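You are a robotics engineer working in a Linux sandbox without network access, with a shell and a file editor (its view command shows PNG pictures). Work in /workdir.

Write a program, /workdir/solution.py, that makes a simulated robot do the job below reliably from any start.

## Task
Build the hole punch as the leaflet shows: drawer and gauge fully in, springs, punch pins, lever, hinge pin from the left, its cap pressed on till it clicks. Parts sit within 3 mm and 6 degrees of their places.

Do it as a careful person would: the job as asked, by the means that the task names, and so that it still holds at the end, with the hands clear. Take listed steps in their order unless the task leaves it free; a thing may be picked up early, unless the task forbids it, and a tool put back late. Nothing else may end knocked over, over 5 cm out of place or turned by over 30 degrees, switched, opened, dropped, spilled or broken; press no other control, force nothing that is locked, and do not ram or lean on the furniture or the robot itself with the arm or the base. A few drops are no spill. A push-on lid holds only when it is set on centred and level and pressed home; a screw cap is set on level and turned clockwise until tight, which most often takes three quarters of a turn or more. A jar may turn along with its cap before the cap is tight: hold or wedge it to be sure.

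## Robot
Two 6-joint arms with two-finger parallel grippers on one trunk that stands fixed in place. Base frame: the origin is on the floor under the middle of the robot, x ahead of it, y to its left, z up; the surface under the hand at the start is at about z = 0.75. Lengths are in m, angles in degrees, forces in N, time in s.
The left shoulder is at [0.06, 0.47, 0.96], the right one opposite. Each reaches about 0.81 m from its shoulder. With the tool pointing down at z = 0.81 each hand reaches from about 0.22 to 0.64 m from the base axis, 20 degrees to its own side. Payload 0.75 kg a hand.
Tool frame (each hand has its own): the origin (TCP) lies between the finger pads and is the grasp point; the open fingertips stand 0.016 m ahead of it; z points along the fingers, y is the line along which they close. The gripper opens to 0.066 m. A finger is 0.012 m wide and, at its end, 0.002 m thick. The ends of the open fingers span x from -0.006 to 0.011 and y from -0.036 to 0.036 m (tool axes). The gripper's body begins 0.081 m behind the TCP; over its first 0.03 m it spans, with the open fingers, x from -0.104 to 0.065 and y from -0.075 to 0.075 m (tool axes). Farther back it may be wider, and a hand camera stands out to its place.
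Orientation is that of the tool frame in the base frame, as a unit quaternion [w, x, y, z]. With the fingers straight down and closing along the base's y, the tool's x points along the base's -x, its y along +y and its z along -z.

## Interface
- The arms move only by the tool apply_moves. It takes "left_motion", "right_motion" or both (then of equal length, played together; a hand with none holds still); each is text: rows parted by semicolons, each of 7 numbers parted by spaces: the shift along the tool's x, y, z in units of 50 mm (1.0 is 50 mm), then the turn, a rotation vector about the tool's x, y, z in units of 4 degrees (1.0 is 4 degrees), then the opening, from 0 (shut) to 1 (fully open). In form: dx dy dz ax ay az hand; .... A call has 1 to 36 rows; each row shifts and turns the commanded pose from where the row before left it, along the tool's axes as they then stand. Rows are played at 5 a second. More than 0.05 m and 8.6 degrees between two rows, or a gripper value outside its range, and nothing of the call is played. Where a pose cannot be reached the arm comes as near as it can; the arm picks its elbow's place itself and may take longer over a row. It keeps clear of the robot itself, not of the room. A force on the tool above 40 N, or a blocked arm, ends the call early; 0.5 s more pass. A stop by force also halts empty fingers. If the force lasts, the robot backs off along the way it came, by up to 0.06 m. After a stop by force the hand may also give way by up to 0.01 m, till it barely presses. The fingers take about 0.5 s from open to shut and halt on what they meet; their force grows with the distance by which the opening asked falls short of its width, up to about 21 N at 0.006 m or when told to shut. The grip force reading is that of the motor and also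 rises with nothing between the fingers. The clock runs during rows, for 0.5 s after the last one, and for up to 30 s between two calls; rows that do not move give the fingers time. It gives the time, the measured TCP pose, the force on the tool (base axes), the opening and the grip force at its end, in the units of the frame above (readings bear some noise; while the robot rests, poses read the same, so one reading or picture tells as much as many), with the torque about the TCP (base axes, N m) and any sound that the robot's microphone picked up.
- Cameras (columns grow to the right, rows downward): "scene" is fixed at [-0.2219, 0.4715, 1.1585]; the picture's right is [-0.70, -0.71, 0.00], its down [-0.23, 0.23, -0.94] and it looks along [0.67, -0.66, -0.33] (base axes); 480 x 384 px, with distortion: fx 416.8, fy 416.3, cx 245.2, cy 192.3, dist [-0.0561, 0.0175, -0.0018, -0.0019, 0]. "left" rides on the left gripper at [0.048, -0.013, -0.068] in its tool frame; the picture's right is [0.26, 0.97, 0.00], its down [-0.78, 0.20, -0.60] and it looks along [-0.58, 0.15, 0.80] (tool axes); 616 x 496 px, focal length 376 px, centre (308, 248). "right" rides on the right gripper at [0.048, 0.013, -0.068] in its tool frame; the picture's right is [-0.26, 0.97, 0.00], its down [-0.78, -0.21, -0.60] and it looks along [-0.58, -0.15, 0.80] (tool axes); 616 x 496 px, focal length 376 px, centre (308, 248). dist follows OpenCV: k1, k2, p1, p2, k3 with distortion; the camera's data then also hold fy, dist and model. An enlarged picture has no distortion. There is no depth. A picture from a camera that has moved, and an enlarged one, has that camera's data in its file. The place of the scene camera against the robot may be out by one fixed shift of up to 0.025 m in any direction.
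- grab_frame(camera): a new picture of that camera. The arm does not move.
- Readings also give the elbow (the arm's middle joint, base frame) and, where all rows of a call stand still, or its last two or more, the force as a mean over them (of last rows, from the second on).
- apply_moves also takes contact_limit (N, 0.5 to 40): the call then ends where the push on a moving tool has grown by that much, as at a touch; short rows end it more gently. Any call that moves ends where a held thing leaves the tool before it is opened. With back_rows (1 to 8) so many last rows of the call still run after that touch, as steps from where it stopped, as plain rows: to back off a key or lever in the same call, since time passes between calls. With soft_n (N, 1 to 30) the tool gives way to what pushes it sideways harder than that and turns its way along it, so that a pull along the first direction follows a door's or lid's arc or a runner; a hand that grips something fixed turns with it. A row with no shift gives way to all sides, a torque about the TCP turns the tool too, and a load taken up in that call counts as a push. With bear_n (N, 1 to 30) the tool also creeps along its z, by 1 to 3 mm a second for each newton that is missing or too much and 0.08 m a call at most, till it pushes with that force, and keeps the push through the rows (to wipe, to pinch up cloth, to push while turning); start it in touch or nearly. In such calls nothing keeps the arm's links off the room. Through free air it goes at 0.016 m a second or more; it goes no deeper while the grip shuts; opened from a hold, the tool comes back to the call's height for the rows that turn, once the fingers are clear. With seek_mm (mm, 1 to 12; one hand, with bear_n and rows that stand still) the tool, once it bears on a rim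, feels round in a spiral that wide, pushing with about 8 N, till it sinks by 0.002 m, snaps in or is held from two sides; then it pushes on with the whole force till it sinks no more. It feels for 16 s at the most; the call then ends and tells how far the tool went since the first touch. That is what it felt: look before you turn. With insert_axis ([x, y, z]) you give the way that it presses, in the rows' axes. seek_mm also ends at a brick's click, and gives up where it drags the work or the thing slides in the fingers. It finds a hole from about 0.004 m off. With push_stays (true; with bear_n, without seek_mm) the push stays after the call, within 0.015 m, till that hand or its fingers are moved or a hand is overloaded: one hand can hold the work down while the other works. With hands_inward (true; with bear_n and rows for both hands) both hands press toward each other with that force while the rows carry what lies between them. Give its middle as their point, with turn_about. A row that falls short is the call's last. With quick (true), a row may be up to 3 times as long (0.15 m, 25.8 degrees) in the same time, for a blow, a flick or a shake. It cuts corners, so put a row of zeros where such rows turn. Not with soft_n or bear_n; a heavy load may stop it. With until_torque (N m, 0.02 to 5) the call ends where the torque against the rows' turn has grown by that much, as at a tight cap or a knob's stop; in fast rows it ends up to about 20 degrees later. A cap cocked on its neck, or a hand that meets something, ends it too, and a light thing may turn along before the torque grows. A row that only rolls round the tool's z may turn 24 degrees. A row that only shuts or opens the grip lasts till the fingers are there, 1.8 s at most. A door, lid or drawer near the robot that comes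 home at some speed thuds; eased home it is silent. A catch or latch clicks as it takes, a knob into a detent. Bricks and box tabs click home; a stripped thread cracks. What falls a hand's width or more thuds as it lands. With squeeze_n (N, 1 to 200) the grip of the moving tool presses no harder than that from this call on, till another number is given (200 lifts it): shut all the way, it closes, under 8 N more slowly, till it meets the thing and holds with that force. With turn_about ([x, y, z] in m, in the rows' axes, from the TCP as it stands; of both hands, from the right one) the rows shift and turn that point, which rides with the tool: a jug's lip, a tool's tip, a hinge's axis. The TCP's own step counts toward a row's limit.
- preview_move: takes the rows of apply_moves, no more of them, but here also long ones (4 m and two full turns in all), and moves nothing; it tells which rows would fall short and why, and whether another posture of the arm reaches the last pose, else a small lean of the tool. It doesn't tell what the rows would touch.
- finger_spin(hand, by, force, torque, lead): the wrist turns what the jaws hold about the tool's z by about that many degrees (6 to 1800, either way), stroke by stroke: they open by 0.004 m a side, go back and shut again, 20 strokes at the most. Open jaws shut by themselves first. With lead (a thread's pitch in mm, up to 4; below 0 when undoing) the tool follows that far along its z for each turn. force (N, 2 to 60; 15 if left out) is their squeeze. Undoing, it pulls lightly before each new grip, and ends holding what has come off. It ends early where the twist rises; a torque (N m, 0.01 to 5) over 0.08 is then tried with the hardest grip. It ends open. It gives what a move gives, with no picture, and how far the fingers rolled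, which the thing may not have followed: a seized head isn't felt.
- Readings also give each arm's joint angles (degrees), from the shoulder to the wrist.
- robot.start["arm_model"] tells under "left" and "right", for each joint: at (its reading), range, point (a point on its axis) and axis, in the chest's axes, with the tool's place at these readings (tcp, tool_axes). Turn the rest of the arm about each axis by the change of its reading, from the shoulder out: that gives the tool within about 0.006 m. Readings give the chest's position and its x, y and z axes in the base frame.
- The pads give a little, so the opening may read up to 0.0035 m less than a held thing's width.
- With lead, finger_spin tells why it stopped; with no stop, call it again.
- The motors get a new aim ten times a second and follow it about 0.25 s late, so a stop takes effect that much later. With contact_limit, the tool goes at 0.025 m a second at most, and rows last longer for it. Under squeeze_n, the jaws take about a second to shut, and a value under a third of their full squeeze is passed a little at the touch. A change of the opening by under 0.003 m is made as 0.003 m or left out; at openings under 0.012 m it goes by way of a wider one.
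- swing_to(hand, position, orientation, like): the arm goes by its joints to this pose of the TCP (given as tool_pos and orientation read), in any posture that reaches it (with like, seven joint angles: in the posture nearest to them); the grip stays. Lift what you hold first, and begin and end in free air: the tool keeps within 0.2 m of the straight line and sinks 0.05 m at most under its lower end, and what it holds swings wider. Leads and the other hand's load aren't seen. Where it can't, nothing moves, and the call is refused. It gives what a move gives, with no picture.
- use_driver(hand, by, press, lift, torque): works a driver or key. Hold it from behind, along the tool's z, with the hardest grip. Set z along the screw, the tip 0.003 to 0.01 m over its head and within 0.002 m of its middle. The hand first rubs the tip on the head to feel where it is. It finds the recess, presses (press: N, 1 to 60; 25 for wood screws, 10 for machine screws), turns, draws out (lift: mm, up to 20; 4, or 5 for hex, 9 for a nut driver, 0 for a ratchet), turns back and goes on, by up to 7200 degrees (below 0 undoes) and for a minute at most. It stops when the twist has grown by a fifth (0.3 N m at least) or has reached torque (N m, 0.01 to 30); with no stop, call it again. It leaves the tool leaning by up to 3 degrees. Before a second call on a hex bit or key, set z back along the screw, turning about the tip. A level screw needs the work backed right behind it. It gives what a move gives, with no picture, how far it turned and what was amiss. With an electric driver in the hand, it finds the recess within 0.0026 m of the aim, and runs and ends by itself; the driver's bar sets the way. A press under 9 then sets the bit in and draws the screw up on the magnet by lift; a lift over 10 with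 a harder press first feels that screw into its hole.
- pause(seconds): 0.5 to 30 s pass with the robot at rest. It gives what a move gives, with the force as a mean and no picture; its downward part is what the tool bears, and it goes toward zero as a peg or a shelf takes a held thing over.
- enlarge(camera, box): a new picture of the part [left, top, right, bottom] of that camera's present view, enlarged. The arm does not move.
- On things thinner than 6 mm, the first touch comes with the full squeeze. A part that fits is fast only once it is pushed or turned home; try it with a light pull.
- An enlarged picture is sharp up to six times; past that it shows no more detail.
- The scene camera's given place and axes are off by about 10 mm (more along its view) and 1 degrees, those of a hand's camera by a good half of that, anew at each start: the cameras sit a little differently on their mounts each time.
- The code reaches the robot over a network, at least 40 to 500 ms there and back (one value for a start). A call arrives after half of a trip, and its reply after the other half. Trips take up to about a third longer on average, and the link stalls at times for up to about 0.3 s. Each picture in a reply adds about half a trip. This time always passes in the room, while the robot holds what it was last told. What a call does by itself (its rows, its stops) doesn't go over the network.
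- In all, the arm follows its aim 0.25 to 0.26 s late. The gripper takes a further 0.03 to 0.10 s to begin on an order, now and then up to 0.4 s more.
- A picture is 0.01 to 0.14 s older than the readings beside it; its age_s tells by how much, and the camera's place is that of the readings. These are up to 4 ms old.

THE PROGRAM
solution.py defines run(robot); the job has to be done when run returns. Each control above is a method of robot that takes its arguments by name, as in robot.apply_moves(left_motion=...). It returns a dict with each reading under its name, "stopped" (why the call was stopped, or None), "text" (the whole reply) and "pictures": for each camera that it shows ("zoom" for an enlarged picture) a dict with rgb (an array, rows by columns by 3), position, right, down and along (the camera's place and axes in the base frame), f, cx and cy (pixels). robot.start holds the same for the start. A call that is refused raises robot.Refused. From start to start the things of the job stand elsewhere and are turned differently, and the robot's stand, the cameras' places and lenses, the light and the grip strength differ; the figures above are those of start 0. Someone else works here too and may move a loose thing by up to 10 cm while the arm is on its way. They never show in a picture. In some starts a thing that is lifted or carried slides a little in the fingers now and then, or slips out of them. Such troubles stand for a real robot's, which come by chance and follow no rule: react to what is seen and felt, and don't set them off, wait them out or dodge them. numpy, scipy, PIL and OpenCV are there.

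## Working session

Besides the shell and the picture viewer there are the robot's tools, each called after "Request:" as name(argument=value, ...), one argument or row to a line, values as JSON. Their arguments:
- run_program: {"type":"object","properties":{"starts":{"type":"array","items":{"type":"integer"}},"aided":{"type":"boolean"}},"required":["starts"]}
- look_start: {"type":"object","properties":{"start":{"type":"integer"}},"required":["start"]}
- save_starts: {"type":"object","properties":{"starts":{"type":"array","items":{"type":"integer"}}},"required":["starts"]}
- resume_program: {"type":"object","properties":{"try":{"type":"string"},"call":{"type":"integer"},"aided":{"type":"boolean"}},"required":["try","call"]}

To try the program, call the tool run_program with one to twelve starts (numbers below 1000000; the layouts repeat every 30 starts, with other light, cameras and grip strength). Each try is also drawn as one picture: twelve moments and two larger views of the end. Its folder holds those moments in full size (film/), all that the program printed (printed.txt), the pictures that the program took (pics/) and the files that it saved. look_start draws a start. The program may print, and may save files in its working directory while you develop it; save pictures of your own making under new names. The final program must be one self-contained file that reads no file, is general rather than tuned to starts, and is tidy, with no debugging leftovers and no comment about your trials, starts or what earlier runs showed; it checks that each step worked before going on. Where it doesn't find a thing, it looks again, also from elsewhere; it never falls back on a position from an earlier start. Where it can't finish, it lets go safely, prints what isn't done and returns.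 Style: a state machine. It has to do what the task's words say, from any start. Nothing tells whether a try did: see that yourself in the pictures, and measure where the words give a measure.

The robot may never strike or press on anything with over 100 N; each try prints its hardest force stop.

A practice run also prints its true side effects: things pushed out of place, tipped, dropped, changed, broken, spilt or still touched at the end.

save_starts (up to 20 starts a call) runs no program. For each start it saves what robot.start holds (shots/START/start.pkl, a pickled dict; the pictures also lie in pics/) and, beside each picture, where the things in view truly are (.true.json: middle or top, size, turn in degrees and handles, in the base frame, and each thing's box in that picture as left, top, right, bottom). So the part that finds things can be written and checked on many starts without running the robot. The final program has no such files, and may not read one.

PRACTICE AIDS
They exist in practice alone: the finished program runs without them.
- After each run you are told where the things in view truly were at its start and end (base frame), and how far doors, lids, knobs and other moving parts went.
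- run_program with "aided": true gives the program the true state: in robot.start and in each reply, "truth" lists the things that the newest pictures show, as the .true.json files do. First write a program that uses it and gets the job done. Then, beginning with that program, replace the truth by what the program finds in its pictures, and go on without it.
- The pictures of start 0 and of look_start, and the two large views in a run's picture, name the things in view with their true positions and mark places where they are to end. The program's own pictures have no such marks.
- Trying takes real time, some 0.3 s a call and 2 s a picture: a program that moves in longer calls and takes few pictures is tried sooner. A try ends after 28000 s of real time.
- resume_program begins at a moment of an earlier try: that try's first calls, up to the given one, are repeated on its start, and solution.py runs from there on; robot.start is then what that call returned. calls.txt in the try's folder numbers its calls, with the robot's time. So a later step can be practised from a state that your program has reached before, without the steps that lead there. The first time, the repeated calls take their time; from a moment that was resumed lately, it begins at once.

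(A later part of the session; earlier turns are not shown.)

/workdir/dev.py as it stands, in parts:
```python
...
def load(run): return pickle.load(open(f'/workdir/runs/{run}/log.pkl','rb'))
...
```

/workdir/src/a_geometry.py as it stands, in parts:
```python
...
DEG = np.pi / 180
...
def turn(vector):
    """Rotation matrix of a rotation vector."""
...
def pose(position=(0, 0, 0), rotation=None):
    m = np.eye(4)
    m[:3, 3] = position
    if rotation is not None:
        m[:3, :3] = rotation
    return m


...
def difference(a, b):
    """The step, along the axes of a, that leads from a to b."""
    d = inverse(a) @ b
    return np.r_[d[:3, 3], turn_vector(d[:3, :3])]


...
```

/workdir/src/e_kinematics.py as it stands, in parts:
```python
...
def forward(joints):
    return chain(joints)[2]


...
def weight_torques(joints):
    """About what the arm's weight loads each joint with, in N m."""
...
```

```bash
cd /workdir; cat > an3.py <<'EOF'
from dev import *
np.set_printoptions(precision=2,suppress=True,linewidth=170)
L=load('009_start0')
for i,e in enumerate(L[:56]):
    print(e['tag'],e['t'],'q',(e['q']-L[0]['c'])/DEG,'c-q',(e['c']-e['q'])/DEG,np.array(e['F']))
for run in('009_start0','009_start7'):
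  L=load(run);sw=[i for i,e in enumerate(L) if e['tag']=='swing']
  for a,b in zip(sw,sw[1:]):
    if b-a<5: continue
    print(run,L[a]['h'],'tau',weight_torques(L[a]['c']))
    for tag in('rand','more'):
        D=np.array([(L[i]['c']-L[i]['q'])/DEG for i in range(a,b) if L[i]['tag'].startswith(tag)]);S=np.array([np.sign(L[i]['c']-L[i-1]['c']) for i in range(a,b) if L[i]['tag'].startswith(tag)])
        P=np.array([D[S[:,j]>0,j].mean() for j in range(6)]);M=np.array([D[S[:,j]<0,j].mean() for j in range(6)])
        print('  ',tag,'mid',(P+M)/2,'band',(P-M)/2,'sd',(D-np.where(S>0,P,M)).std(0))
EOF
python3 an3.py
```

```text
swing 2.2 q [-0.37  0.44  0.03  0.12  0.29 -0.4 ] c-q [ 0.37 -0.44 -0.03 -0.12 -0.29  0.4 ] [-0.2 -2.1  3.4]
pre 3.3 q [1.33 2.11 1.64 1.35 1.43 1.38] c-q [ 0.17 -0.61 -0.14  0.15  0.07  0.12] [-1.1  0.3  2. ]
pre 4.3 q [0.32 1.53 1.29 0.26 0.1  0.52] c-q [-0.32 -1.53 -1.29 -0.26 -0.1  -0.52] [-0.5  1.4 -4.4]
drift 5.5 q [0.28 1.51 1.21 0.27 0.06 0.39] c-q [-0.28 -1.51 -1.21 -0.27 -0.06 -0.39] [ 1.1  1.4 -5.3]
drift 7.3 q [ 0.22  1.45  1.21  0.27 -0.01  0.33] c-q [-0.22 -1.45 -1.21 -0.27  0.01 -0.33] [ 1.1 -0.8 -4.3]
drift 10.1 q [ 0.18  1.32  1.29  0.23 -0.21  0.25] c-q [-0.18 -1.32 -1.29 -0.23  0.21 -0.25] [ 1.2 -0.5 -4. ]
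drift 14.9 q [ 0.2   1.32  1.05  0.1  -0.05  0.46] c-q [-0.2  -1.32 -1.05 -0.1   0.05 -0.46] [ 1.1 -0.3 -4.1]
drift 23.6 q [ 0.12  1.11  1.03  0.1  -0.18  0.37] c-q [-0.12 -1.11 -1.03 -0.1   0.18 -0.37] [ 2.1 -1.5 -2.4]
ramp- 24.6 q [ 0.11  1.11  1.01  0.11 -0.16  0.35] c-q [-0.16 -1.16 -1.06 -0.16  0.11 -0.4 ] [-0.6  2.9 -2.6]
ramp- 25.6 q [0.1  1.14 0.83 0.18 0.09 0.24] c-q [-0.2  -1.24 -0.93 -0.28 -0.19 -0.34] [-2.4  2.8 -3.4]
ramp- 26.6 q [0.13 1.17 0.46 0.08 0.3  0.18] c-q [-0.28 -1.32 -0.61 -0.23 -0.45 -0.33] [-3.3  3.5 -3.2]
ramp- 27.6 q [ 0.03  1.12  0.47 -0.09 -0.15 -0.08] c-q [-0.23 -1.32 -0.67 -0.11 -0.05 -0.12] [ 1.1 -0.5 -3.1]
ramp- 28.6 q [ 0.05  1.1   0.44 -0.05  0.02 -0.12] c-q [-0.3  -1.35 -0.69 -0.2  -0.27 -0.13] [-2.5  3.9 -4. ]
ramp- 29.6 q [-0.02  1.11  0.35  0.11 -0.06 -0.28] c-q [-0.28 -1.41 -0.65 -0.41 -0.24 -0.02] [ 0.2  0.6 -3.8]
ramp- 30.6 q [-0.09  1.14  0.24  0.15 -0.   -0.39] c-q [-0.26 -1.49 -0.59 -0.5  -0.35  0.04] [ 1.3  0.9 -2.8]
ramp- 31.6 q [-0.07  1.1   0.31 -0.32 -0.11 -0.24] c-q [-0.33 -1.5  -0.71 -0.08 -0.29 -0.16] [ 2.5 -1.2 -2.9]
ramp- 32.6 q [-0.11  1.11  0.26 -0.45 -0.07 -0.29] c-q [-0.34 -1.56 -0.71  0.   -0.38 -0.16] [ 0.8 -0.3 -5.3]
ramp- 33.6 q [-0.13  1.1   0.1  -0.42  0.11 -0.22] c-q [-0.37 -1.6  -0.6  -0.08 -0.61 -0.28] [-2.1  1.3 -5.2]
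ramp- 34.5 q [-0.19  1.04  0.17 -0.44 -0.06 -0.33] c-q [-0.36 -1.59 -0.72 -0.11 -0.49 -0.22] [-0.3  2.  -4.2]
ramp- 35.5 q [-0.26  1.    0.03 -0.35 -0.48 -0.41] c-q [-0.34 -1.6  -0.63 -0.25 -0.12 -0.19] [ 2.6 -0.8 -3.7]
ramp- 36.5 q [-0.29  0.96  0.07 -0.37 -0.6  -0.41] c-q [-0.36 -1.61 -0.72 -0.28 -0.05 -0.24] [ 0.9 -0.5 -5.2]
ramp- 37.5 q [-0.48  0.95 -0.01 -0.24 -0.33 -0.73] c-q [-0.22 -1.65 -0.69 -0.46 -0.37  0.03] [ 0.5  1.3 -5.5]
ramp- 38.5 q [-0.48  0.88 -0.09 -0.73 -0.63 -0.67] c-q [-0.27 -1.63 -0.66 -0.02 -0.12 -0.08] [ 5.3 -4.  -3.1]
ramp- 39.4 q [-0.53  0.76 -0.2  -0.67 -0.53 -0.79] c-q [-0.27 -1.56 -0.6  -0.13 -0.27 -0.01] [ 2.9 -2.8 -5. ]
ramp+ 40.4 q [-0.54  0.73 -0.21 -0.71 -0.59 -0.61] c-q [-0.16 -1.43 -0.49  0.01 -0.11 -0.09] [ 5.5 -4.9 -2.3]
ramp+ 41.4 q [-0.5   0.67 -0.09 -0.76 -0.61 -0.36] c-q [-0.1  -1.27 -0.51  0.16  0.01 -0.24] [ 3.  -2.4 -2.6]
ramp+ 42.4 q [-0.54  0.64 -0.01 -0.53 -0.35 -0.57] c-q [ 0.04 -1.14 -0.49  0.03 -0.15  0.07] [ 2.4 -3.6 -1.2]
ramp+ 43.4 q [-0.46  0.59 -0.02 -0.13 -0.27 -0.34] c-q [ 0.06 -0.99 -0.38 -0.27 -0.13 -0.06] [ 1.3 -0.7 -1.3]
ramp+ 44.3 q [-0.5   0.61 -0.06  0.03 -0.28 -0.47] c-q [ 0.2  -0.91 -0.24 -0.33 -0.02  0.17] [ 4.8 -5.5  0.4]
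ramp+ 45.3 q [-0.44  0.61 -0.02  0.04 -0.04 -0.19] c-q [ 0.24 -0.81 -0.18 -0.24 -0.16 -0.01] [ 2.1 -3.7  1. ]
ramp+ 46.3 q [-0.37  0.63  0.08 -0.04 -0.11  0.11] c-q [ 0.27 -0.73 -0.18 -0.06  0.01 -0.21] [ 2.1 -2.3  1.5]
ramp+ 47.3 q [-0.2   0.6   0.29  0.09  0.08  0.19] c-q [ 0.2  -0.6  -0.29 -0.09 -0.08 -0.19] [ 0.7 -1.5  1.2]
ramp+ 48.2 q [-0.19  0.64  0.25  0.12  0.19  0.18] c-q [ 0.29 -0.54 -0.15 -0.02 -0.09 -0.08] [ 2.4 -3.   2.2]
ramp+ 49.2 q [0.02 0.67 0.21 0.13 0.5  0.42] c-q [ 0.18 -0.47 -0.01  0.07 -0.3  -0.22] [ 0.4 -1.4  2.4]
ramp+ 50.2 q [0.19 0.64 0.43 0.03 0.36 0.69] c-q [ 0.11 -0.34 -0.13  0.27 -0.06 -0.39] [ 0.4 -2.4  3.3]
ramp+ 51.2 q [0.28 0.79 0.47 0.46 0.39 0.63] c-q [ 0.12 -0.39 -0.07 -0.06  0.01 -0.23] [ 1.4 -1.6  3.3]
ramp+ 52.1 q [0.29 0.78 0.91 0.57 0.29 0.63] c-q [ 0.21 -0.28 -0.41 -0.07  0.21 -0.13] [ 0.1 -0.7  3.1]
ramp+ 53.1 q [0.37 0.86 1.02 0.59 0.49 0.78] c-q [ 0.23 -0.26 -0.42  0.01  0.11 -0.18] [ 0.7 -1.9  2.4]
ramp+ 54.2 q [0.56 0.97 1.03 0.57 0.65 0.98] c-q [ 0.14 -0.27 -0.33  0.13  0.05 -0.28] [-1.  -0.6  3. ]
ramp+ 55.2 q [0.68 1.08 1.05 0.65 1.13 1.08] c-q [ 0.12 -0.28 -0.25  0.15 -0.33 -0.28] [-2.9  2.1  3. ]
ramp+ 56.2 q [0.91 1.08 1.26 0.5  0.89 1.62] c-q [-0.01 -0.18 -0.36  0.4   0.01 -0.72] [ 0.4 -0.3  2.6]
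ramp+ 57.2 q [0.94 1.13 1.28 0.51 0.95 1.65] c-q [ 0.06 -0.13 -0.28  0.49  0.05 -0.65] [-0.1 -1.6  3. ]
ramp+ 58.2 q [0.88 1.44 1.31 1.39 1.44 1.37] c-q [ 0.22 -0.34 -0.21 -0.29 -0.34 -0.27] [-3.3  2.5  1.5]
ramp+ 59.2 q [0.99 1.53 1.28 1.37 1.4  1.35] c-q [ 0.21 -0.33 -0.08 -0.17 -0.2  -0.15] [ 0.9 -2.   3.3]
ramp+ 60.1 q [1.07 1.52 1.41 1.35 1.41 1.44] c-q [ 0.23 -0.22 -0.11 -0.05 -0.11 -0.14] [-1.1  0.   2.2]
ramp+ 61.1 q [1.27 1.78 1.4  1.47 1.99 1.45] c-q [ 0.13 -0.38 -0.   -0.07 -0.59 -0.05] [-2.5  0.9  2.8]
rand2 62.4 q [-1.23  3.79  3.36 -0.83 -0.26 -0.84] c-q [-0.3  -0.35  0.23 -0.53 -0.52 -0.12] [ 0.1 -0.3  2.6]
more 63.3 q [-1.48  4.03  3.59 -1.04 -0.63 -0.93] c-q [-0.25 -0.39  0.21 -0.52 -0.34 -0.24] [ 1.9 -0.4  3.8]
rand3 64.7 q [-3.28  2.55  2.76  0.56  0.97  1.18] c-q [-0.51 -1.61 -0.99  0.12 -0.16 -0.18] [-0.7  0.9 -5.4]
more 65.7 q [-3.36  2.26  2.62  0.41  1.11  1.69] c-q [-0.63 -1.53 -1.05  0.47 -0.09 -0.5 ] [ 0.7 -0.3 -4.7]
rand8 68.0 q [-2.47  0.08 -0.8  -1.45 -0.98  2.92] c-q [ 0.47 -1.63 -0.61 -0.62 -0.62  0.64] [-0.5  0.3 -4.9]
more 69.0 q [-2.14 -0.22 -0.79 -2.04 -1.62  3.41] c-q [ 0.34 -1.53 -0.81 -0.23 -0.18  0.34] [ 0.2 -2.5 -4.4]
rand2 70.2 q [ 0.43 -1.86  0.55  0.16  1.01  1.46] c-q [ 0.1  -1.65  0.32  0.26 -0.35 -0.59] [ 7.2 -7.  -1.7]
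more 71.2 q [ 0.61 -2.17  1.03  0.56  0.93  1.28] c-q [ 0.12 -1.53  0.04  0.06 -0.07 -0.61] [ 7.6 -7.1 -1.5]
rand3 72.6 q [-0.64 -0.96  3.87  2.99  2.81 -1.64] c-q [-0.32 -0.25 -0.01  0.06  0.02 -0.47] [ 1.2 -0.1  2.9]
more 73.5 q [-0.8  -0.85  4.25  3.29  2.71 -2.08] c-q [-0.36 -0.16 -0.19 -0.04  0.31 -0.23] [ 1.4 -0.3  3.1]
009_start0 left tau [0.   6.55 3.6  0.18 0.19 0.  ]
   rand mid [-0.07 -0.95 -0.36 -0.12 -0.38 -0.1 ] band [0.3  0.71 0.49 0.29 0.18 0.31] sd [0.1  0.14 0.24 0.15 0.15 0.23]
   more mid [-0.06 -0.92 -0.43 -0.11 -0.21 -0.15] band [0.31 0.69 0.44 0.19 0.13 0.23] sd [0.11 0.12 0.18 0.22 0.15 0.29]
009_start0 left tau [0.   4.18 3.05 0.   0.   0.  ]
   rand mid [-0.03 -0.72 -0.45  0.04  0.01 -0.09] band [0.34 0.5  0.48 0.1  0.03 0.31] sd [0.07 0.11 0.14 0.1  0.17 0.14]
   more mid [ 0.01 -0.68 -0.5   0.02  0.1  -0.05] band [0.32 0.5  0.46 0.15 0.11 0.37] sd [0.14 0.12 0.12 0.17 0.1  0.2 ]
009_start0 left tau [0.   8.99 4.1  0.02 0.39 0.  ]
   rand mid [-0.03 -1.28 -0.81  0.05 -0.03 -0.06] band [0.31 0.89 0.63 0.16 0.32 0.27] sd [0.16 0.13 0.28 0.15 0.23 0.23]
   more mid [-0.03 -1.27 -0.76  0.03 -0.09 -0.02] band [0.38 0.83 0.4  0.08 0.02 0.17] sd [0.14 0.15 0.26 0.19 0.25 0.23]
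009_start0 right tau [ 0.    6.55  3.6  -0.18  0.19  0.  ]
   rand mid [ 0.04 -1.18 -0.53  0.03 -0.02  0.11] band [0.22 0.65 0.5  0.2  0.23 0.36] sd [0.11 0.15 0.16 0.15 0.18 0.15]
   more mid [ 0.04 -1.16 -0.54  0.04 -0.01  0.14] band [0.25 0.61 0.48 0.12 0.11 0.3 ] sd [0.1  0.13 0.15 0.16 0.19 0.13]
009_start0 right tau [0.   4.18 3.05 0.   0.   0.  ]
   rand mid [-0.02 -0.7  -0.36  0.04 -0.06 -0.05] band [0.22 0.47 0.49 0.21 0.16 0.37] sd [0.13 0.11 0.15 0.18 0.16 0.24]
   more mid [-0.08 -0.71 -0.38  0.12 -0.09 -0.15] band [0.22 0.5  0.39 0.16 0.06 0.26] sd [0.13 0.13 0.15 0.19 0.15 0.17]
009_start0 right tau [ 0.    8.99  4.1  -0.02  0.39  0.  ]
   rand mid [ 0.03 -1.33 -0.64  0.08 -0.12 -0.06] band [0.2  0.85 0.41 0.23 0.2  0.31] sd [0.22 0.26 0.39 0.22 0.28 0.24]
   more mid [ 0.04 -1.32 -0.62  0.04 -0.08  0.05] band [0.34 0.9  0.32 0.13 0.07 0.23] sd [0.22 0.3  0.3  0.27 0.17 0.19]
009_start7 left tau [0.   6.55 3.6  0.18 0.19 0.  ]
   rand mid [-0.02 -0.85 -0.5  -0.12 -0.17 -0.17] band [0.2  0.66 0.43 0.19 0.2  0.3 ] sd [0.1  0.15 0.22 0.17 0.2  0.22]
   more mid [ 0.01 -0.89 -0.45 -0.25 -0.28 -0.04] band [0.25 0.62 0.39 0.19 0.06 0.28] sd [0.06 0.13 0.2  0.13 0.13 0.17]
009_start7 left tau [0.   4.18 3.05 0.   0.   0.  ]
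   rand mid [-0.02 -0.66 -0.43  0.01 -0.   -0.09] band [0.34 0.5  0.41 0.18 0.09 0.36] sd [0.14 0.1  0.12 0.11 0.12 0.2 ]
   more mid [-0.03 -0.64 -0.5   0.01  0.03 -0.07] band [0.28 0.52 0.36 0.16 0.09 0.27] sd [0.11 0.09 0.17 0.19 0.14 0.18]
009_start7 left tau [0.   8.99 4.1  0.02 0.39 0.  ]
   rand mid [-0.02 -1.37 -0.64  0.   -0.08 -0.1 ] band [0.17 0.87 0.51 0.18 0.13 0.36] sd [0.09 0.18 0.28 0.11 0.24 0.16]
   more mid [-0.04 -1.39 -0.6  -0.02 -0.14 -0.04] band [0.25 0.91 0.4  0.2  0.18 0.3 ] sd [0.07 0.19 0.34 0.14 0.24 0.17]
009_start7 right tau [ 0.    6.55  3.6  -0.18  0.19  0.  ]
   rand mid [ 0.05 -1.23 -0.5   0.01  0.04  0.21] band [0.34 0.68 0.37 0.13 0.05 0.27] sd [0.1  0.15 0.16 0.17 0.25 0.18]
   more mid [ 0.02 -1.17 -0.55  0.06  0.1   0.09] band [ 0.3   0.64  0.35  0.1  -0.03  0.11] sd [0.12 0.16 0.16 0.16 0.19 0.24]
009_start7 right tau [0.   4.18 3.05 0.   0.   0.  ]
   rand mid [ 0.03 -0.71 -0.4   0.07 -0.   -0.03] band [0.32 0.51 0.44 0.22 0.16 0.22] sd [0.11 0.19 0.15 0.16 0.09 0.2 ]
   more mid [ 0.07 -0.76 -0.36  0.06 -0.03 -0.01] band [0.29 0.51 0.36 0.12 0.12 0.26] sd [0.15 0.17 0.17 0.13 0.15 0.19]
009_start7 right tau [ 0.    8.99  4.1  -0.02  0.39  0.  ]
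   rand mid [ 0.01 -1.39 -0.72  0.09 -0.02 -0.06] band [0.24 0.85 0.44 0.14 0.17 0.39] sd [0.11 0.13 0.26 0.13 0.25 0.23]
   more mid [ 0.02 -1.42 -0.67 -0.04 -0.06  0.11] band [ 0.37  0.8   0.31  0.02 -0.01  0.23] sd [0.09 0.15 0.24 0.15 0.29 0.22]
```

```bash
cd /workdir; cat > an3.py <<'EOF'
from dev import *
np.set_printoptions(precision=2,suppress=True,linewidth=190)
L=load('009_start0')
k=np.array([-1,1,1,-1,1,-1])
for i,e in enumerate(L[:46]):
    j=np.array(e['j'])[[0,1,3,4,5,6]]*k
    d=difference(forward(e['c']),forward(e['q']));R=forward(e['c'])[:3,:3]
    print(e['tag'],'j',j,'ik-j',e['q']/DEG-j,'dpos',R@d[:3]*1000,'M',e['M'])
EOF
python3 an3.py
```

```text
swing j [-44.   17.3 101.5 -17.9  48.3  52.4] ik-j [-0.03 -0.06  0.05 -0.06  0.01  0.02] dpos [-3.4 -0.7 -4. ] M [0.13, 0.09, 0.0]
pre j [-42.3  18.9 103.1 -16.7  49.4  54.3] ik-j [-0.04  0.    0.06 -0.03  0.05 -0.1 ] dpos [-2.26 -0.17 -5.25] M [-0.09, 0.01, 0.15]
pre j [-43.4  18.3 102.8 -17.8  48.   53.4] ik-j [ 0.05  0.03  0.01 -0.02  0.12 -0.06] dpos [ -4.9   8.9 -19.3] M [0.14, 0.0, -0.17]
drift j [-43.4  18.3 102.8 -17.8  48.   53.2] ik-j [ 0.02  0.01 -0.07 -0.01  0.08  0.01] dpos [ -4.6   8.3 -18.7] M [0.09, 0.06, -0.17]
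drift j [-43.4  18.3 102.7 -17.8  48.   53.2] ik-j [-0.04 -0.05  0.03 -0.01  0.01 -0.05] dpos [ -4.7   7.8 -18.2] M [0.09, 0.07, -0.1]
drift j [-43.4  18.2 102.6 -17.9  48.   53.2] ik-j [-0.08 -0.09  0.21  0.05 -0.19 -0.13] dpos [ -4.6   7.4 -17.4] M [0.1, 0.03, -0.14]
drift j [-43.5  18.1 102.5 -17.9  48.   53.2] ik-j [ 0.04  0.02  0.07 -0.08 -0.03  0.09] dpos [ -4.1   6.5 -16.2] M [0.04, -0.01, -0.13]
drift j [-43.6  18.  102.4 -17.9  47.9  53.1] ik-j [ 0.06 -0.1   0.15 -0.08 -0.06  0.1 ] dpos [ -3.9   5.6 -14.3] M [0.04, 0.03, -0.1]
ramp- j [-43.6  18.  102.4 -17.9  47.9  53.1] ik-j [ 0.05 -0.1   0.13 -0.07 -0.04  0.07] dpos [ -3.91   6.19 -14.95] M [-0.05, -0.07, -0.07]
ramp- j [-43.6  18.  102.3 -17.9  48.1  53. ] ik-j [ 0.03 -0.07  0.05  0.    0.    0.06] dpos [ -3.93   6.67 -15.2 ] M [-0.1, -0.08, -0.05]
ramp- j [-43.6  18.  102.  -17.8  48.3  52.9] ik-j [ 0.07 -0.03 -0.02 -0.19  0.02  0.1 ] dpos [ -2.94   6.26 -14.35] M [-0.08, -0.07, -0.03]
ramp- j [-43.6  18.  101.9 -18.3  47.9  52.9] ik-j [-0.03 -0.09  0.09  0.13 -0.03 -0.16] dpos [ -2.45   5.24 -14.3 ] M [0.05, 0.0, -0.02]
ramp- j [-43.6  18.  101.9 -18.   48.1  52.6] ik-j [-0.02 -0.11  0.06 -0.13 -0.07  0.1 ] dpos [ -2.65   6.23 -14.85] M [-0.09, -0.1, -0.02]
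ramp- j [-43.7  18.  101.8 -18.   48.   52.6] ik-j [ 0.02 -0.1   0.07  0.03 -0.04 -0.06] dpos [ -2.26   6.41 -15.31] M [0.08, 0.12, -0.08]
ramp- j [-43.7  17.9 101.8 -18.   47.9  52.6] ik-j [-0.05  0.03 -0.04  0.07  0.11 -0.17] dpos [ -2.36   6.49 -15.76] M [0.1, 0.12, -0.11]
ramp- j [-43.8  17.9 101.8 -18.2  47.9  52.5] ik-j [ 0.07 -0.    0.03 -0.2   0.01  0.08] dpos [ -2.86   6.38 -16.22] M [0.08, 0.02, -0.01]
ramp- j [-43.8  17.9 101.8 -18.5  47.9  52.6] ik-j [ 0.03  0.   -0.02 -0.03  0.04 -0.07] dpos [ -3.16   6.46 -16.68] M [-0.04, -0.09, 0.06]
ramp- j [-43.8  17.9 101.6 -18.5  48.1  52.6] ik-j [ 0.01 -0.    0.02 -0.    0.02  0.  ] dpos [ -3.06   6.74 -16.65] M [-0.07, -0.08, 0.02]
ramp- j [-43.9  17.9 101.6 -18.4  48.1  52.4] ik-j [ 0.04 -0.06  0.09 -0.12 -0.14  0.09] dpos [ -3.26   7.01 -17.21] M [0.01, -0.01, -0.09]
ramp- j [-44.   17.9 101.5 -18.4  47.6  52.3] ik-j [ 0.08 -0.1   0.05 -0.03 -0.06  0.11] dpos [ -1.65   6.19 -16.67] M [0.1, 0.09, -0.09]
ramp- j [-44.   17.8 101.5 -18.4  47.6  52.3] ik-j [ 0.05 -0.04  0.08 -0.05 -0.18  0.11] dpos [ -1.65   6.57 -17.24] M [-0.05, -0.1, -0.02]
ramp- j [-44.1  17.8 101.4 -18.3  47.7  52.1] ik-j [-0.04 -0.06  0.1  -0.02 -0.01 -0.01] dpos [ -3.04   6.65 -17.71] M [-0.09, -0.1, -0.07]
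ramp- j [-44.2  17.7 101.4 -18.8  47.4  52.2] ik-j [ 0.05 -0.03  0.03 -0.01 -0.01 -0.05] dpos [ -2.53   5.42 -16.98] M [0.14, 0.1, 0.04]
ramp- j [-44.2  17.5 101.4 -18.8  47.4  52.2] ik-j [ 0.01  0.05 -0.08  0.05  0.09 -0.17] dpos [ -2.41   5.6  -16.25] M [-0.06, -0.12, 0.08]
ramp+ j [-44.2  17.5 101.4 -18.9  47.3  52.3] ik-j [-0.    0.03 -0.09  0.11  0.12 -0.09] dpos [ -2.34   3.95 -14.41] M [0.05, 0.07, 0.06]
ramp+ j [-44.2  17.5 101.4 -18.7  47.5  52.3] ik-j [ 0.04 -0.03  0.03 -0.14 -0.09  0.16] dpos [ -2.55   3.09 -12.97] M [-0.09, -0.05, 0.1]
ramp+ j [-44.2  17.5 101.4 -18.6  47.8  52.3] ik-j [-0.   -0.07  0.11 -0.01 -0.13 -0.05] dpos [ -3.56   2.74 -11.95] M [-0.04, 0.03, 0.04]
ramp+ j [-44.2  17.5 101.4 -18.   47.8  52.3] ik-j [ 0.08 -0.12  0.09 -0.21 -0.05  0.18] dpos [ -2.66   2.68 -10.32] M [-0.09, -0.11, -0.07]
ramp+ j [-44.2  17.5 101.4 -18.   47.7  52.3] ik-j [ 0.04 -0.09  0.06 -0.05  0.04  0.05] dpos [-2.46  1.31 -8.91] M [0.08, 0.12, -0.03]
ramp+ j [-44.1  17.5 101.4 -18.   48.   52.6] ik-j [-0.   -0.09  0.1  -0.04 -0.02  0.03] dpos [-2.95  0.84 -7.8 ] M [0.01, 0.07, 0.03]
ramp+ j [-44.   17.5 101.5 -18.   48.   52.8] ik-j [-0.03 -0.07  0.1  -0.12 -0.1   0.13] dpos [-2.83 -0.03 -6.9 ] M [0.0, -0.05, 0.06]
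ramp+ j [-43.9  17.5 101.6 -17.9  48.2  53. ] ik-j [ 0.04 -0.1   0.21 -0.08 -0.11  0.01] dpos [-3.   0.9 -6.5] M [-0.08, -0.07, -0.01]
ramp+ j [-43.9  17.5 101.7 -17.9  48.3  53. ] ik-j [ 0.05 -0.06  0.07 -0.06 -0.09 -0.  ] dpos [-3.07 -0.28 -5.21] M [0.03, 0.05, -0.05]
ramp+ j [-43.6  17.5 101.7 -17.9  48.5  53.2] ik-j [-0.05 -0.04  0.03 -0.05  0.02  0.04] dpos [-2.53 -0.16 -3.93] M [-0.02, -0.04, 0.13]
ramp+ j [-43.5  17.5 101.8 -17.9  48.5  53.4] ik-j [ 0.02 -0.06  0.15 -0.15 -0.12  0.11] dpos [-2.08 -0.24 -3.25] M [0.08, 0.14, -0.03]
ramp+ j [-43.4  17.6 102.  -17.5  48.4  53.4] ik-j [ 0.02 -0.01 -0.02 -0.12  0.01  0.05] dpos [-1.22  0.07 -3.48] M [0.05, 0.14, 0.05]
ramp+ j [-43.4  17.6 102.4 -17.4  48.3  53.4] ik-j [ 0.03 -0.02  0.03 -0.11  0.01  0.05] dpos [-2.56  0.58 -4.32] M [-0.01, -0.04, 0.1]
ramp+ j [-43.3  17.7 102.4 -17.4  48.6  53.6] ik-j [ 0.01 -0.05  0.13 -0.09 -0.09  0.  ] dpos [-3.09  0.49 -4.16] M [0.07, 0.07, 0.07]
ramp+ j [-43.1  17.8 102.6 -17.4  48.6  53.6] ik-j [ 0.   -0.04 -0.05 -0.11  0.07  0.2 ] dpos [-2.52  0.49 -3.71] M [0.0, 0.01, 0.03]
ramp+ j [-43.   17.9 102.6 -17.4  49.1  53.9] ik-j [ 0.01 -0.03 -0.03 -0.03  0.05  0.  ] dpos [-3.24  0.89 -3.57] M [-0.1, -0.04, 0.12]
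ramp+ j [-42.8  17.9 102.7 -17.4  48.9  54.3] ik-j [ 0.04 -0.02  0.08 -0.17  0.01  0.14] dpos [-2.25  0.79 -3.03] M [-0.02, -0.05, -0.01]
ramp+ j [-42.8  18.  102.7 -17.4  49.   54.3] ik-j [ 0.07 -0.07  0.1  -0.17 -0.03  0.17] dpos [-2.25 -0.21 -2.1 ] M [0.0, 0.04, -0.06]
ramp+ j [-42.8  18.3 102.7 -16.6  49.5  54.2] ik-j [ 0.02 -0.07  0.13 -0.09 -0.04 -0.  ] dpos [-3.15  1.28 -4.08] M [-0.02, -0.1, -0.04]
ramp+ j [-42.7  18.3 102.8 -16.7  49.4  54.2] ik-j [ 0.03  0.02  0.   -0.01  0.01 -0.03] dpos [-2.24  0.27 -3.16] M [0.13, 0.07, -0.05]
ramp+ j [-42.6  18.3 102.9 -16.6  49.4  54.2] ik-j [ 0.    0.01  0.03 -0.13  0.03  0.06] dpos [-2.32 -0.24 -2.35] M [-0.09, -0.06, -0.02]
ramp+ j [-42.4  18.6 102.9 -16.6  50.   54.4] ik-j [ 0.01 -0.03  0.02 -0.01  0.01 -0.13] dpos [-2.8   0.94 -3.25] M [-0.05, 0.02, 0.13]
```

```bash
cd /workdir; cat > e7.py <<'EOF'
import pickle
def run(robot):
    D=np.diag([-1.,1,-1]);M=pose([0.36,0.12,0.90],turn(Z*-1.5)@turn(Y*-0.35)@D)
    q=Rotation.from_matrix(M[:3,:3]).as_quat();log=[]
    def show(o,tag):
        print(tag,o['time_s'],o['left_tool_pos'],o['left_orientation'],[o['left_joint angles'][i] for i in(0,1,3,4,5,6)],o['left_force'],o['left_torque']);log.append((tag,{k:v for k,v in o.items() if k!='pictures'}))
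    o=robot.swing_to(hand='left',position=[float(v) for v in M[:3,3]],orientation=[float(q[3])]+[float(v) for v in q[:3]]);show(o,'swing');print(o['text'])
    for tag,r,n in[('zero','0 0 0 0 0 0 1',6),('x','0.01 0 0 0 0 0 1',14),('az','0 0 0 0 0 0.025 1',24),('ay','0 0 0 0 0.025 0 1',24),('ax','0 0 0 0.025 0 0 1',24)]:
        for i in range(n): o=robot.apply_moves(left_motion=r);show(o,tag)
    print(o['text']);print(robot.preview_move(left_motion='0.0123 0 0 0.0123 0 0 1')['text'])
    pickle.dump(log,open('log.pkl','wb'))
EOF
cat src/a_geometry.py src/e_kinematics.py e7.py > solution.py
```

```text
(no output)
```

Request:
run_program(
  starts=[0],
)

```text
start 0: the program ran to its end; ended at 93 s after 94 calls; force stops 0; side effects: none; picture: runs/010_start0/film.png
truly, at the start (base frame, m): chip drawer middle [0.339, -0.333, 0.771], turned 48.0 degrees; paper gauge middle [0.293, 0.213, 0.773], turned -90.0 degrees; return spring middle [0.492, 0.041, 0.771], turned 38.0 degrees; punch pin middle [0.492, -0.103, 0.783], turned -168.0 degrees; return spring middle [0.48, 0.125, 0.771], turned -90.0 degrees; punch pin middle [0.508, -0.177, 0.783], turned -115.0 degrees; punch lever middle [0.429, 0.225, 0.779], turned -90.0 degrees; hinge pin middle [0.434, -0.316, 0.774], turned 0.0 degrees; pin cap middle [0.49, -0.328, 0.774], turned -157.0 degrees; punch base middle [0.375, -0.05, 0.806], turned -90.0 degrees; punch parts board middle [0.395, -0.05, 0.765], turned -90.0 degrees; punch leaflet middle [0.663, -0.062, 0.883], turned -88.0 degrees; index card middle [0.66, 0.32, 0.751], turned -87.0 degrees
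truly, at the end (base frame, m): chip drawer middle [0.339, -0.333, 0.771], turned 48.0 degrees; paper gauge middle [0.293, 0.213, 0.773], turned -90.0 degrees; return spring middle [0.492, 0.041, 0.771], turned 38.0 degrees; punch pin middle [0.492, -0.103, 0.783], turned -168.0 degrees; return spring middle [0.48, 0.125, 0.771], turned -90.0 degrees; punch pin middle [0.508, -0.177, 0.783], turned -115.0 degrees; punch lever middle [0.429, 0.225, 0.779], turned -90.0 degrees; hinge pin middle [0.434, -0.316, 0.774], turned 0.0 degrees; pin cap middle [0.49, -0.328, 0.774], turned -157.0 degrees; punch base middle [0.375, -0.05, 0.806], turned -90.0 degrees; punch parts board middle [0.395, -0.05, 0.765], turned -90.0 degrees; punch leaflet middle [0.663, -0.062, 0.883], turned -88.0 degrees; index card middle [0.66, 0.32, 0.751], turned -87.0 degrees
0.3] [-0.04, -0.11, 0.1]
ax 82.2 [0.3543, 0.1296, 0.8894] [0.097, 0.688, 0.711, -0.109] [43.6, 17.8, 101.5, 16.3, 50.7, -53.9] [-7.5, 4.7, -0.7] [-0.04, -0.1, 0.11]
ax 83.2 [0.3544, 0.1296, 0.8894] [0.097, 0.688, 0.711, -0.109] [43.6, 17.8, 101.5, 16.3, 50.7, -53.9] [-6.3, 4.9, 0.3] [-0.03, -0.11, 0.1]
ax 84.1 [0.3544, 0.1296, 0.8894] [0.097, 0.688, 0.711, -0.109] [43.6, 17.8, 101.4, 16.3, 50.7, -53.9] [-6.9, 6.0, 0.5] [-0.03, -0.08, 0.07]
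ax 85.1 [0.3537, 0.1298, 0.8888] [0.092, 0.691, 0.708, -0.109] [43.6, 18.0, 101.2, 16.3, 51.3, -54.2] [-7.6, 5.6, -0.5] [-0.09, -0.07, 0.09]
ax 86.1 [0.3538, 0.1297, 0.8889] [0.092, 0.691, 0.708, -0.109] [43.6, 18.0, 101.1, 16.3, 51.4, -54.2] [-7.0, 7.0, 0.6] [-0.04, -0.07, 0.15]
ax 87.1 [0.3532, 0.1285, 0.8889] [0.093, 0.693, 0.706, -0.112] [43.6, 18.1, 101.1, 16.8, 51.4, -54.8] [-6.4, 4.6, 1.8] [0.05, 0.03, 0.06]
ax 88.1 [0.3532, 0.1283, 0.889] [0.093, 0.692, 0.707, -0.114] [43.6, 18.1, 101.1, 16.9, 51.4, -54.8] [-7.0, 5.0, 1.1] [0.03, -0.02, 0.06]
ax 89.0 [0.3536, 0.1287, 0.889] [0.093, 0.693, 0.706, -0.114] [43.5, 18.1, 101.0, 16.9, 51.4, -54.9] [-5.8, 4.8, 0.9] [-0.1, -0.05, 0.05]
ax 90.0 [0.3535, 0.1294, 0.8887] [0.091, 0.693, 0.706, -0.113] [43.5, 18.2, 100.9, 16.7, 51.7, -54.8] [-7.0, 6.6, 0.3] [-0.09, -0.08, -0.04]
ax 91.0 [0.3537, 0.1293, 0.8888] [0.091, 0.693, 0.706, -0.113] [43.5, 18.2, 100.9, 16.7, 51.7, -54.8] [-7.2, 6.2, 0.1] [-0.07, -0.1, -0.07]
ax 92.0 [0.3539, 0.1293, 0.8889] [0.091, 0.693, 0.706, -0.113] [43.5, 18.2, 100.9, 16.7, 51.7, -54.8] [-6.8, 5.8, 1.1] [-0.06, -0.05, -0.05]
ax 92.9 [0.354, 0.1288, 0.8895] [0.088, 0.691, 0.708, -0.116] [43.4, 18.4, 100.5, 17.0, 52.3, -54.8] [-7.5, 5.8, 0.4] [-0.01, -0.17, 0.02]
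time_s: 92.9
left_tool_pos: [0.354, 0.1288, 0.8895]
left_orientation: [0.088, 0.691, 0.708, -0.116]
left_force: [-7.5, 5.8, 0.4]
left_torque: [-0.01, -0.17, 0.02]
left_finger_gap: 0.066
left_finger_force: 0.0
left_joint angles: [43.4, 18.4, 0.0, 100.5, 17.0, 52.3, -54.8]
left_elbow: [0.1701, 0.3661, 1.226]
right_tool_pos: [0.3014, -0.1849, 1.0923]
right_orientation: [-0.007, -0.003, 1.0, -0.009]
right_force: [-0.1, -0.1, -1.1]
right_torque: [-0.01, 0.01, 0.02]
right_finger_gap: 0.066
right_finger_force: 0.0
right_joint angles: [49.8, 4.1, 0.0, 78.9, 0.0, 98.5, 49.4]
right_elbow: [0.1119, -0.408, 1.255]
left joints allow a turn about the tool's z of: [120.0, -230.0]
chest position: [0.0001, -0.0001, 0.96]
chest axes: [[1.0, 0.0, 0.0], [0.0, 1.0, 0.0], [0.0, 0.0, 1.0]]
every row is in reach
```

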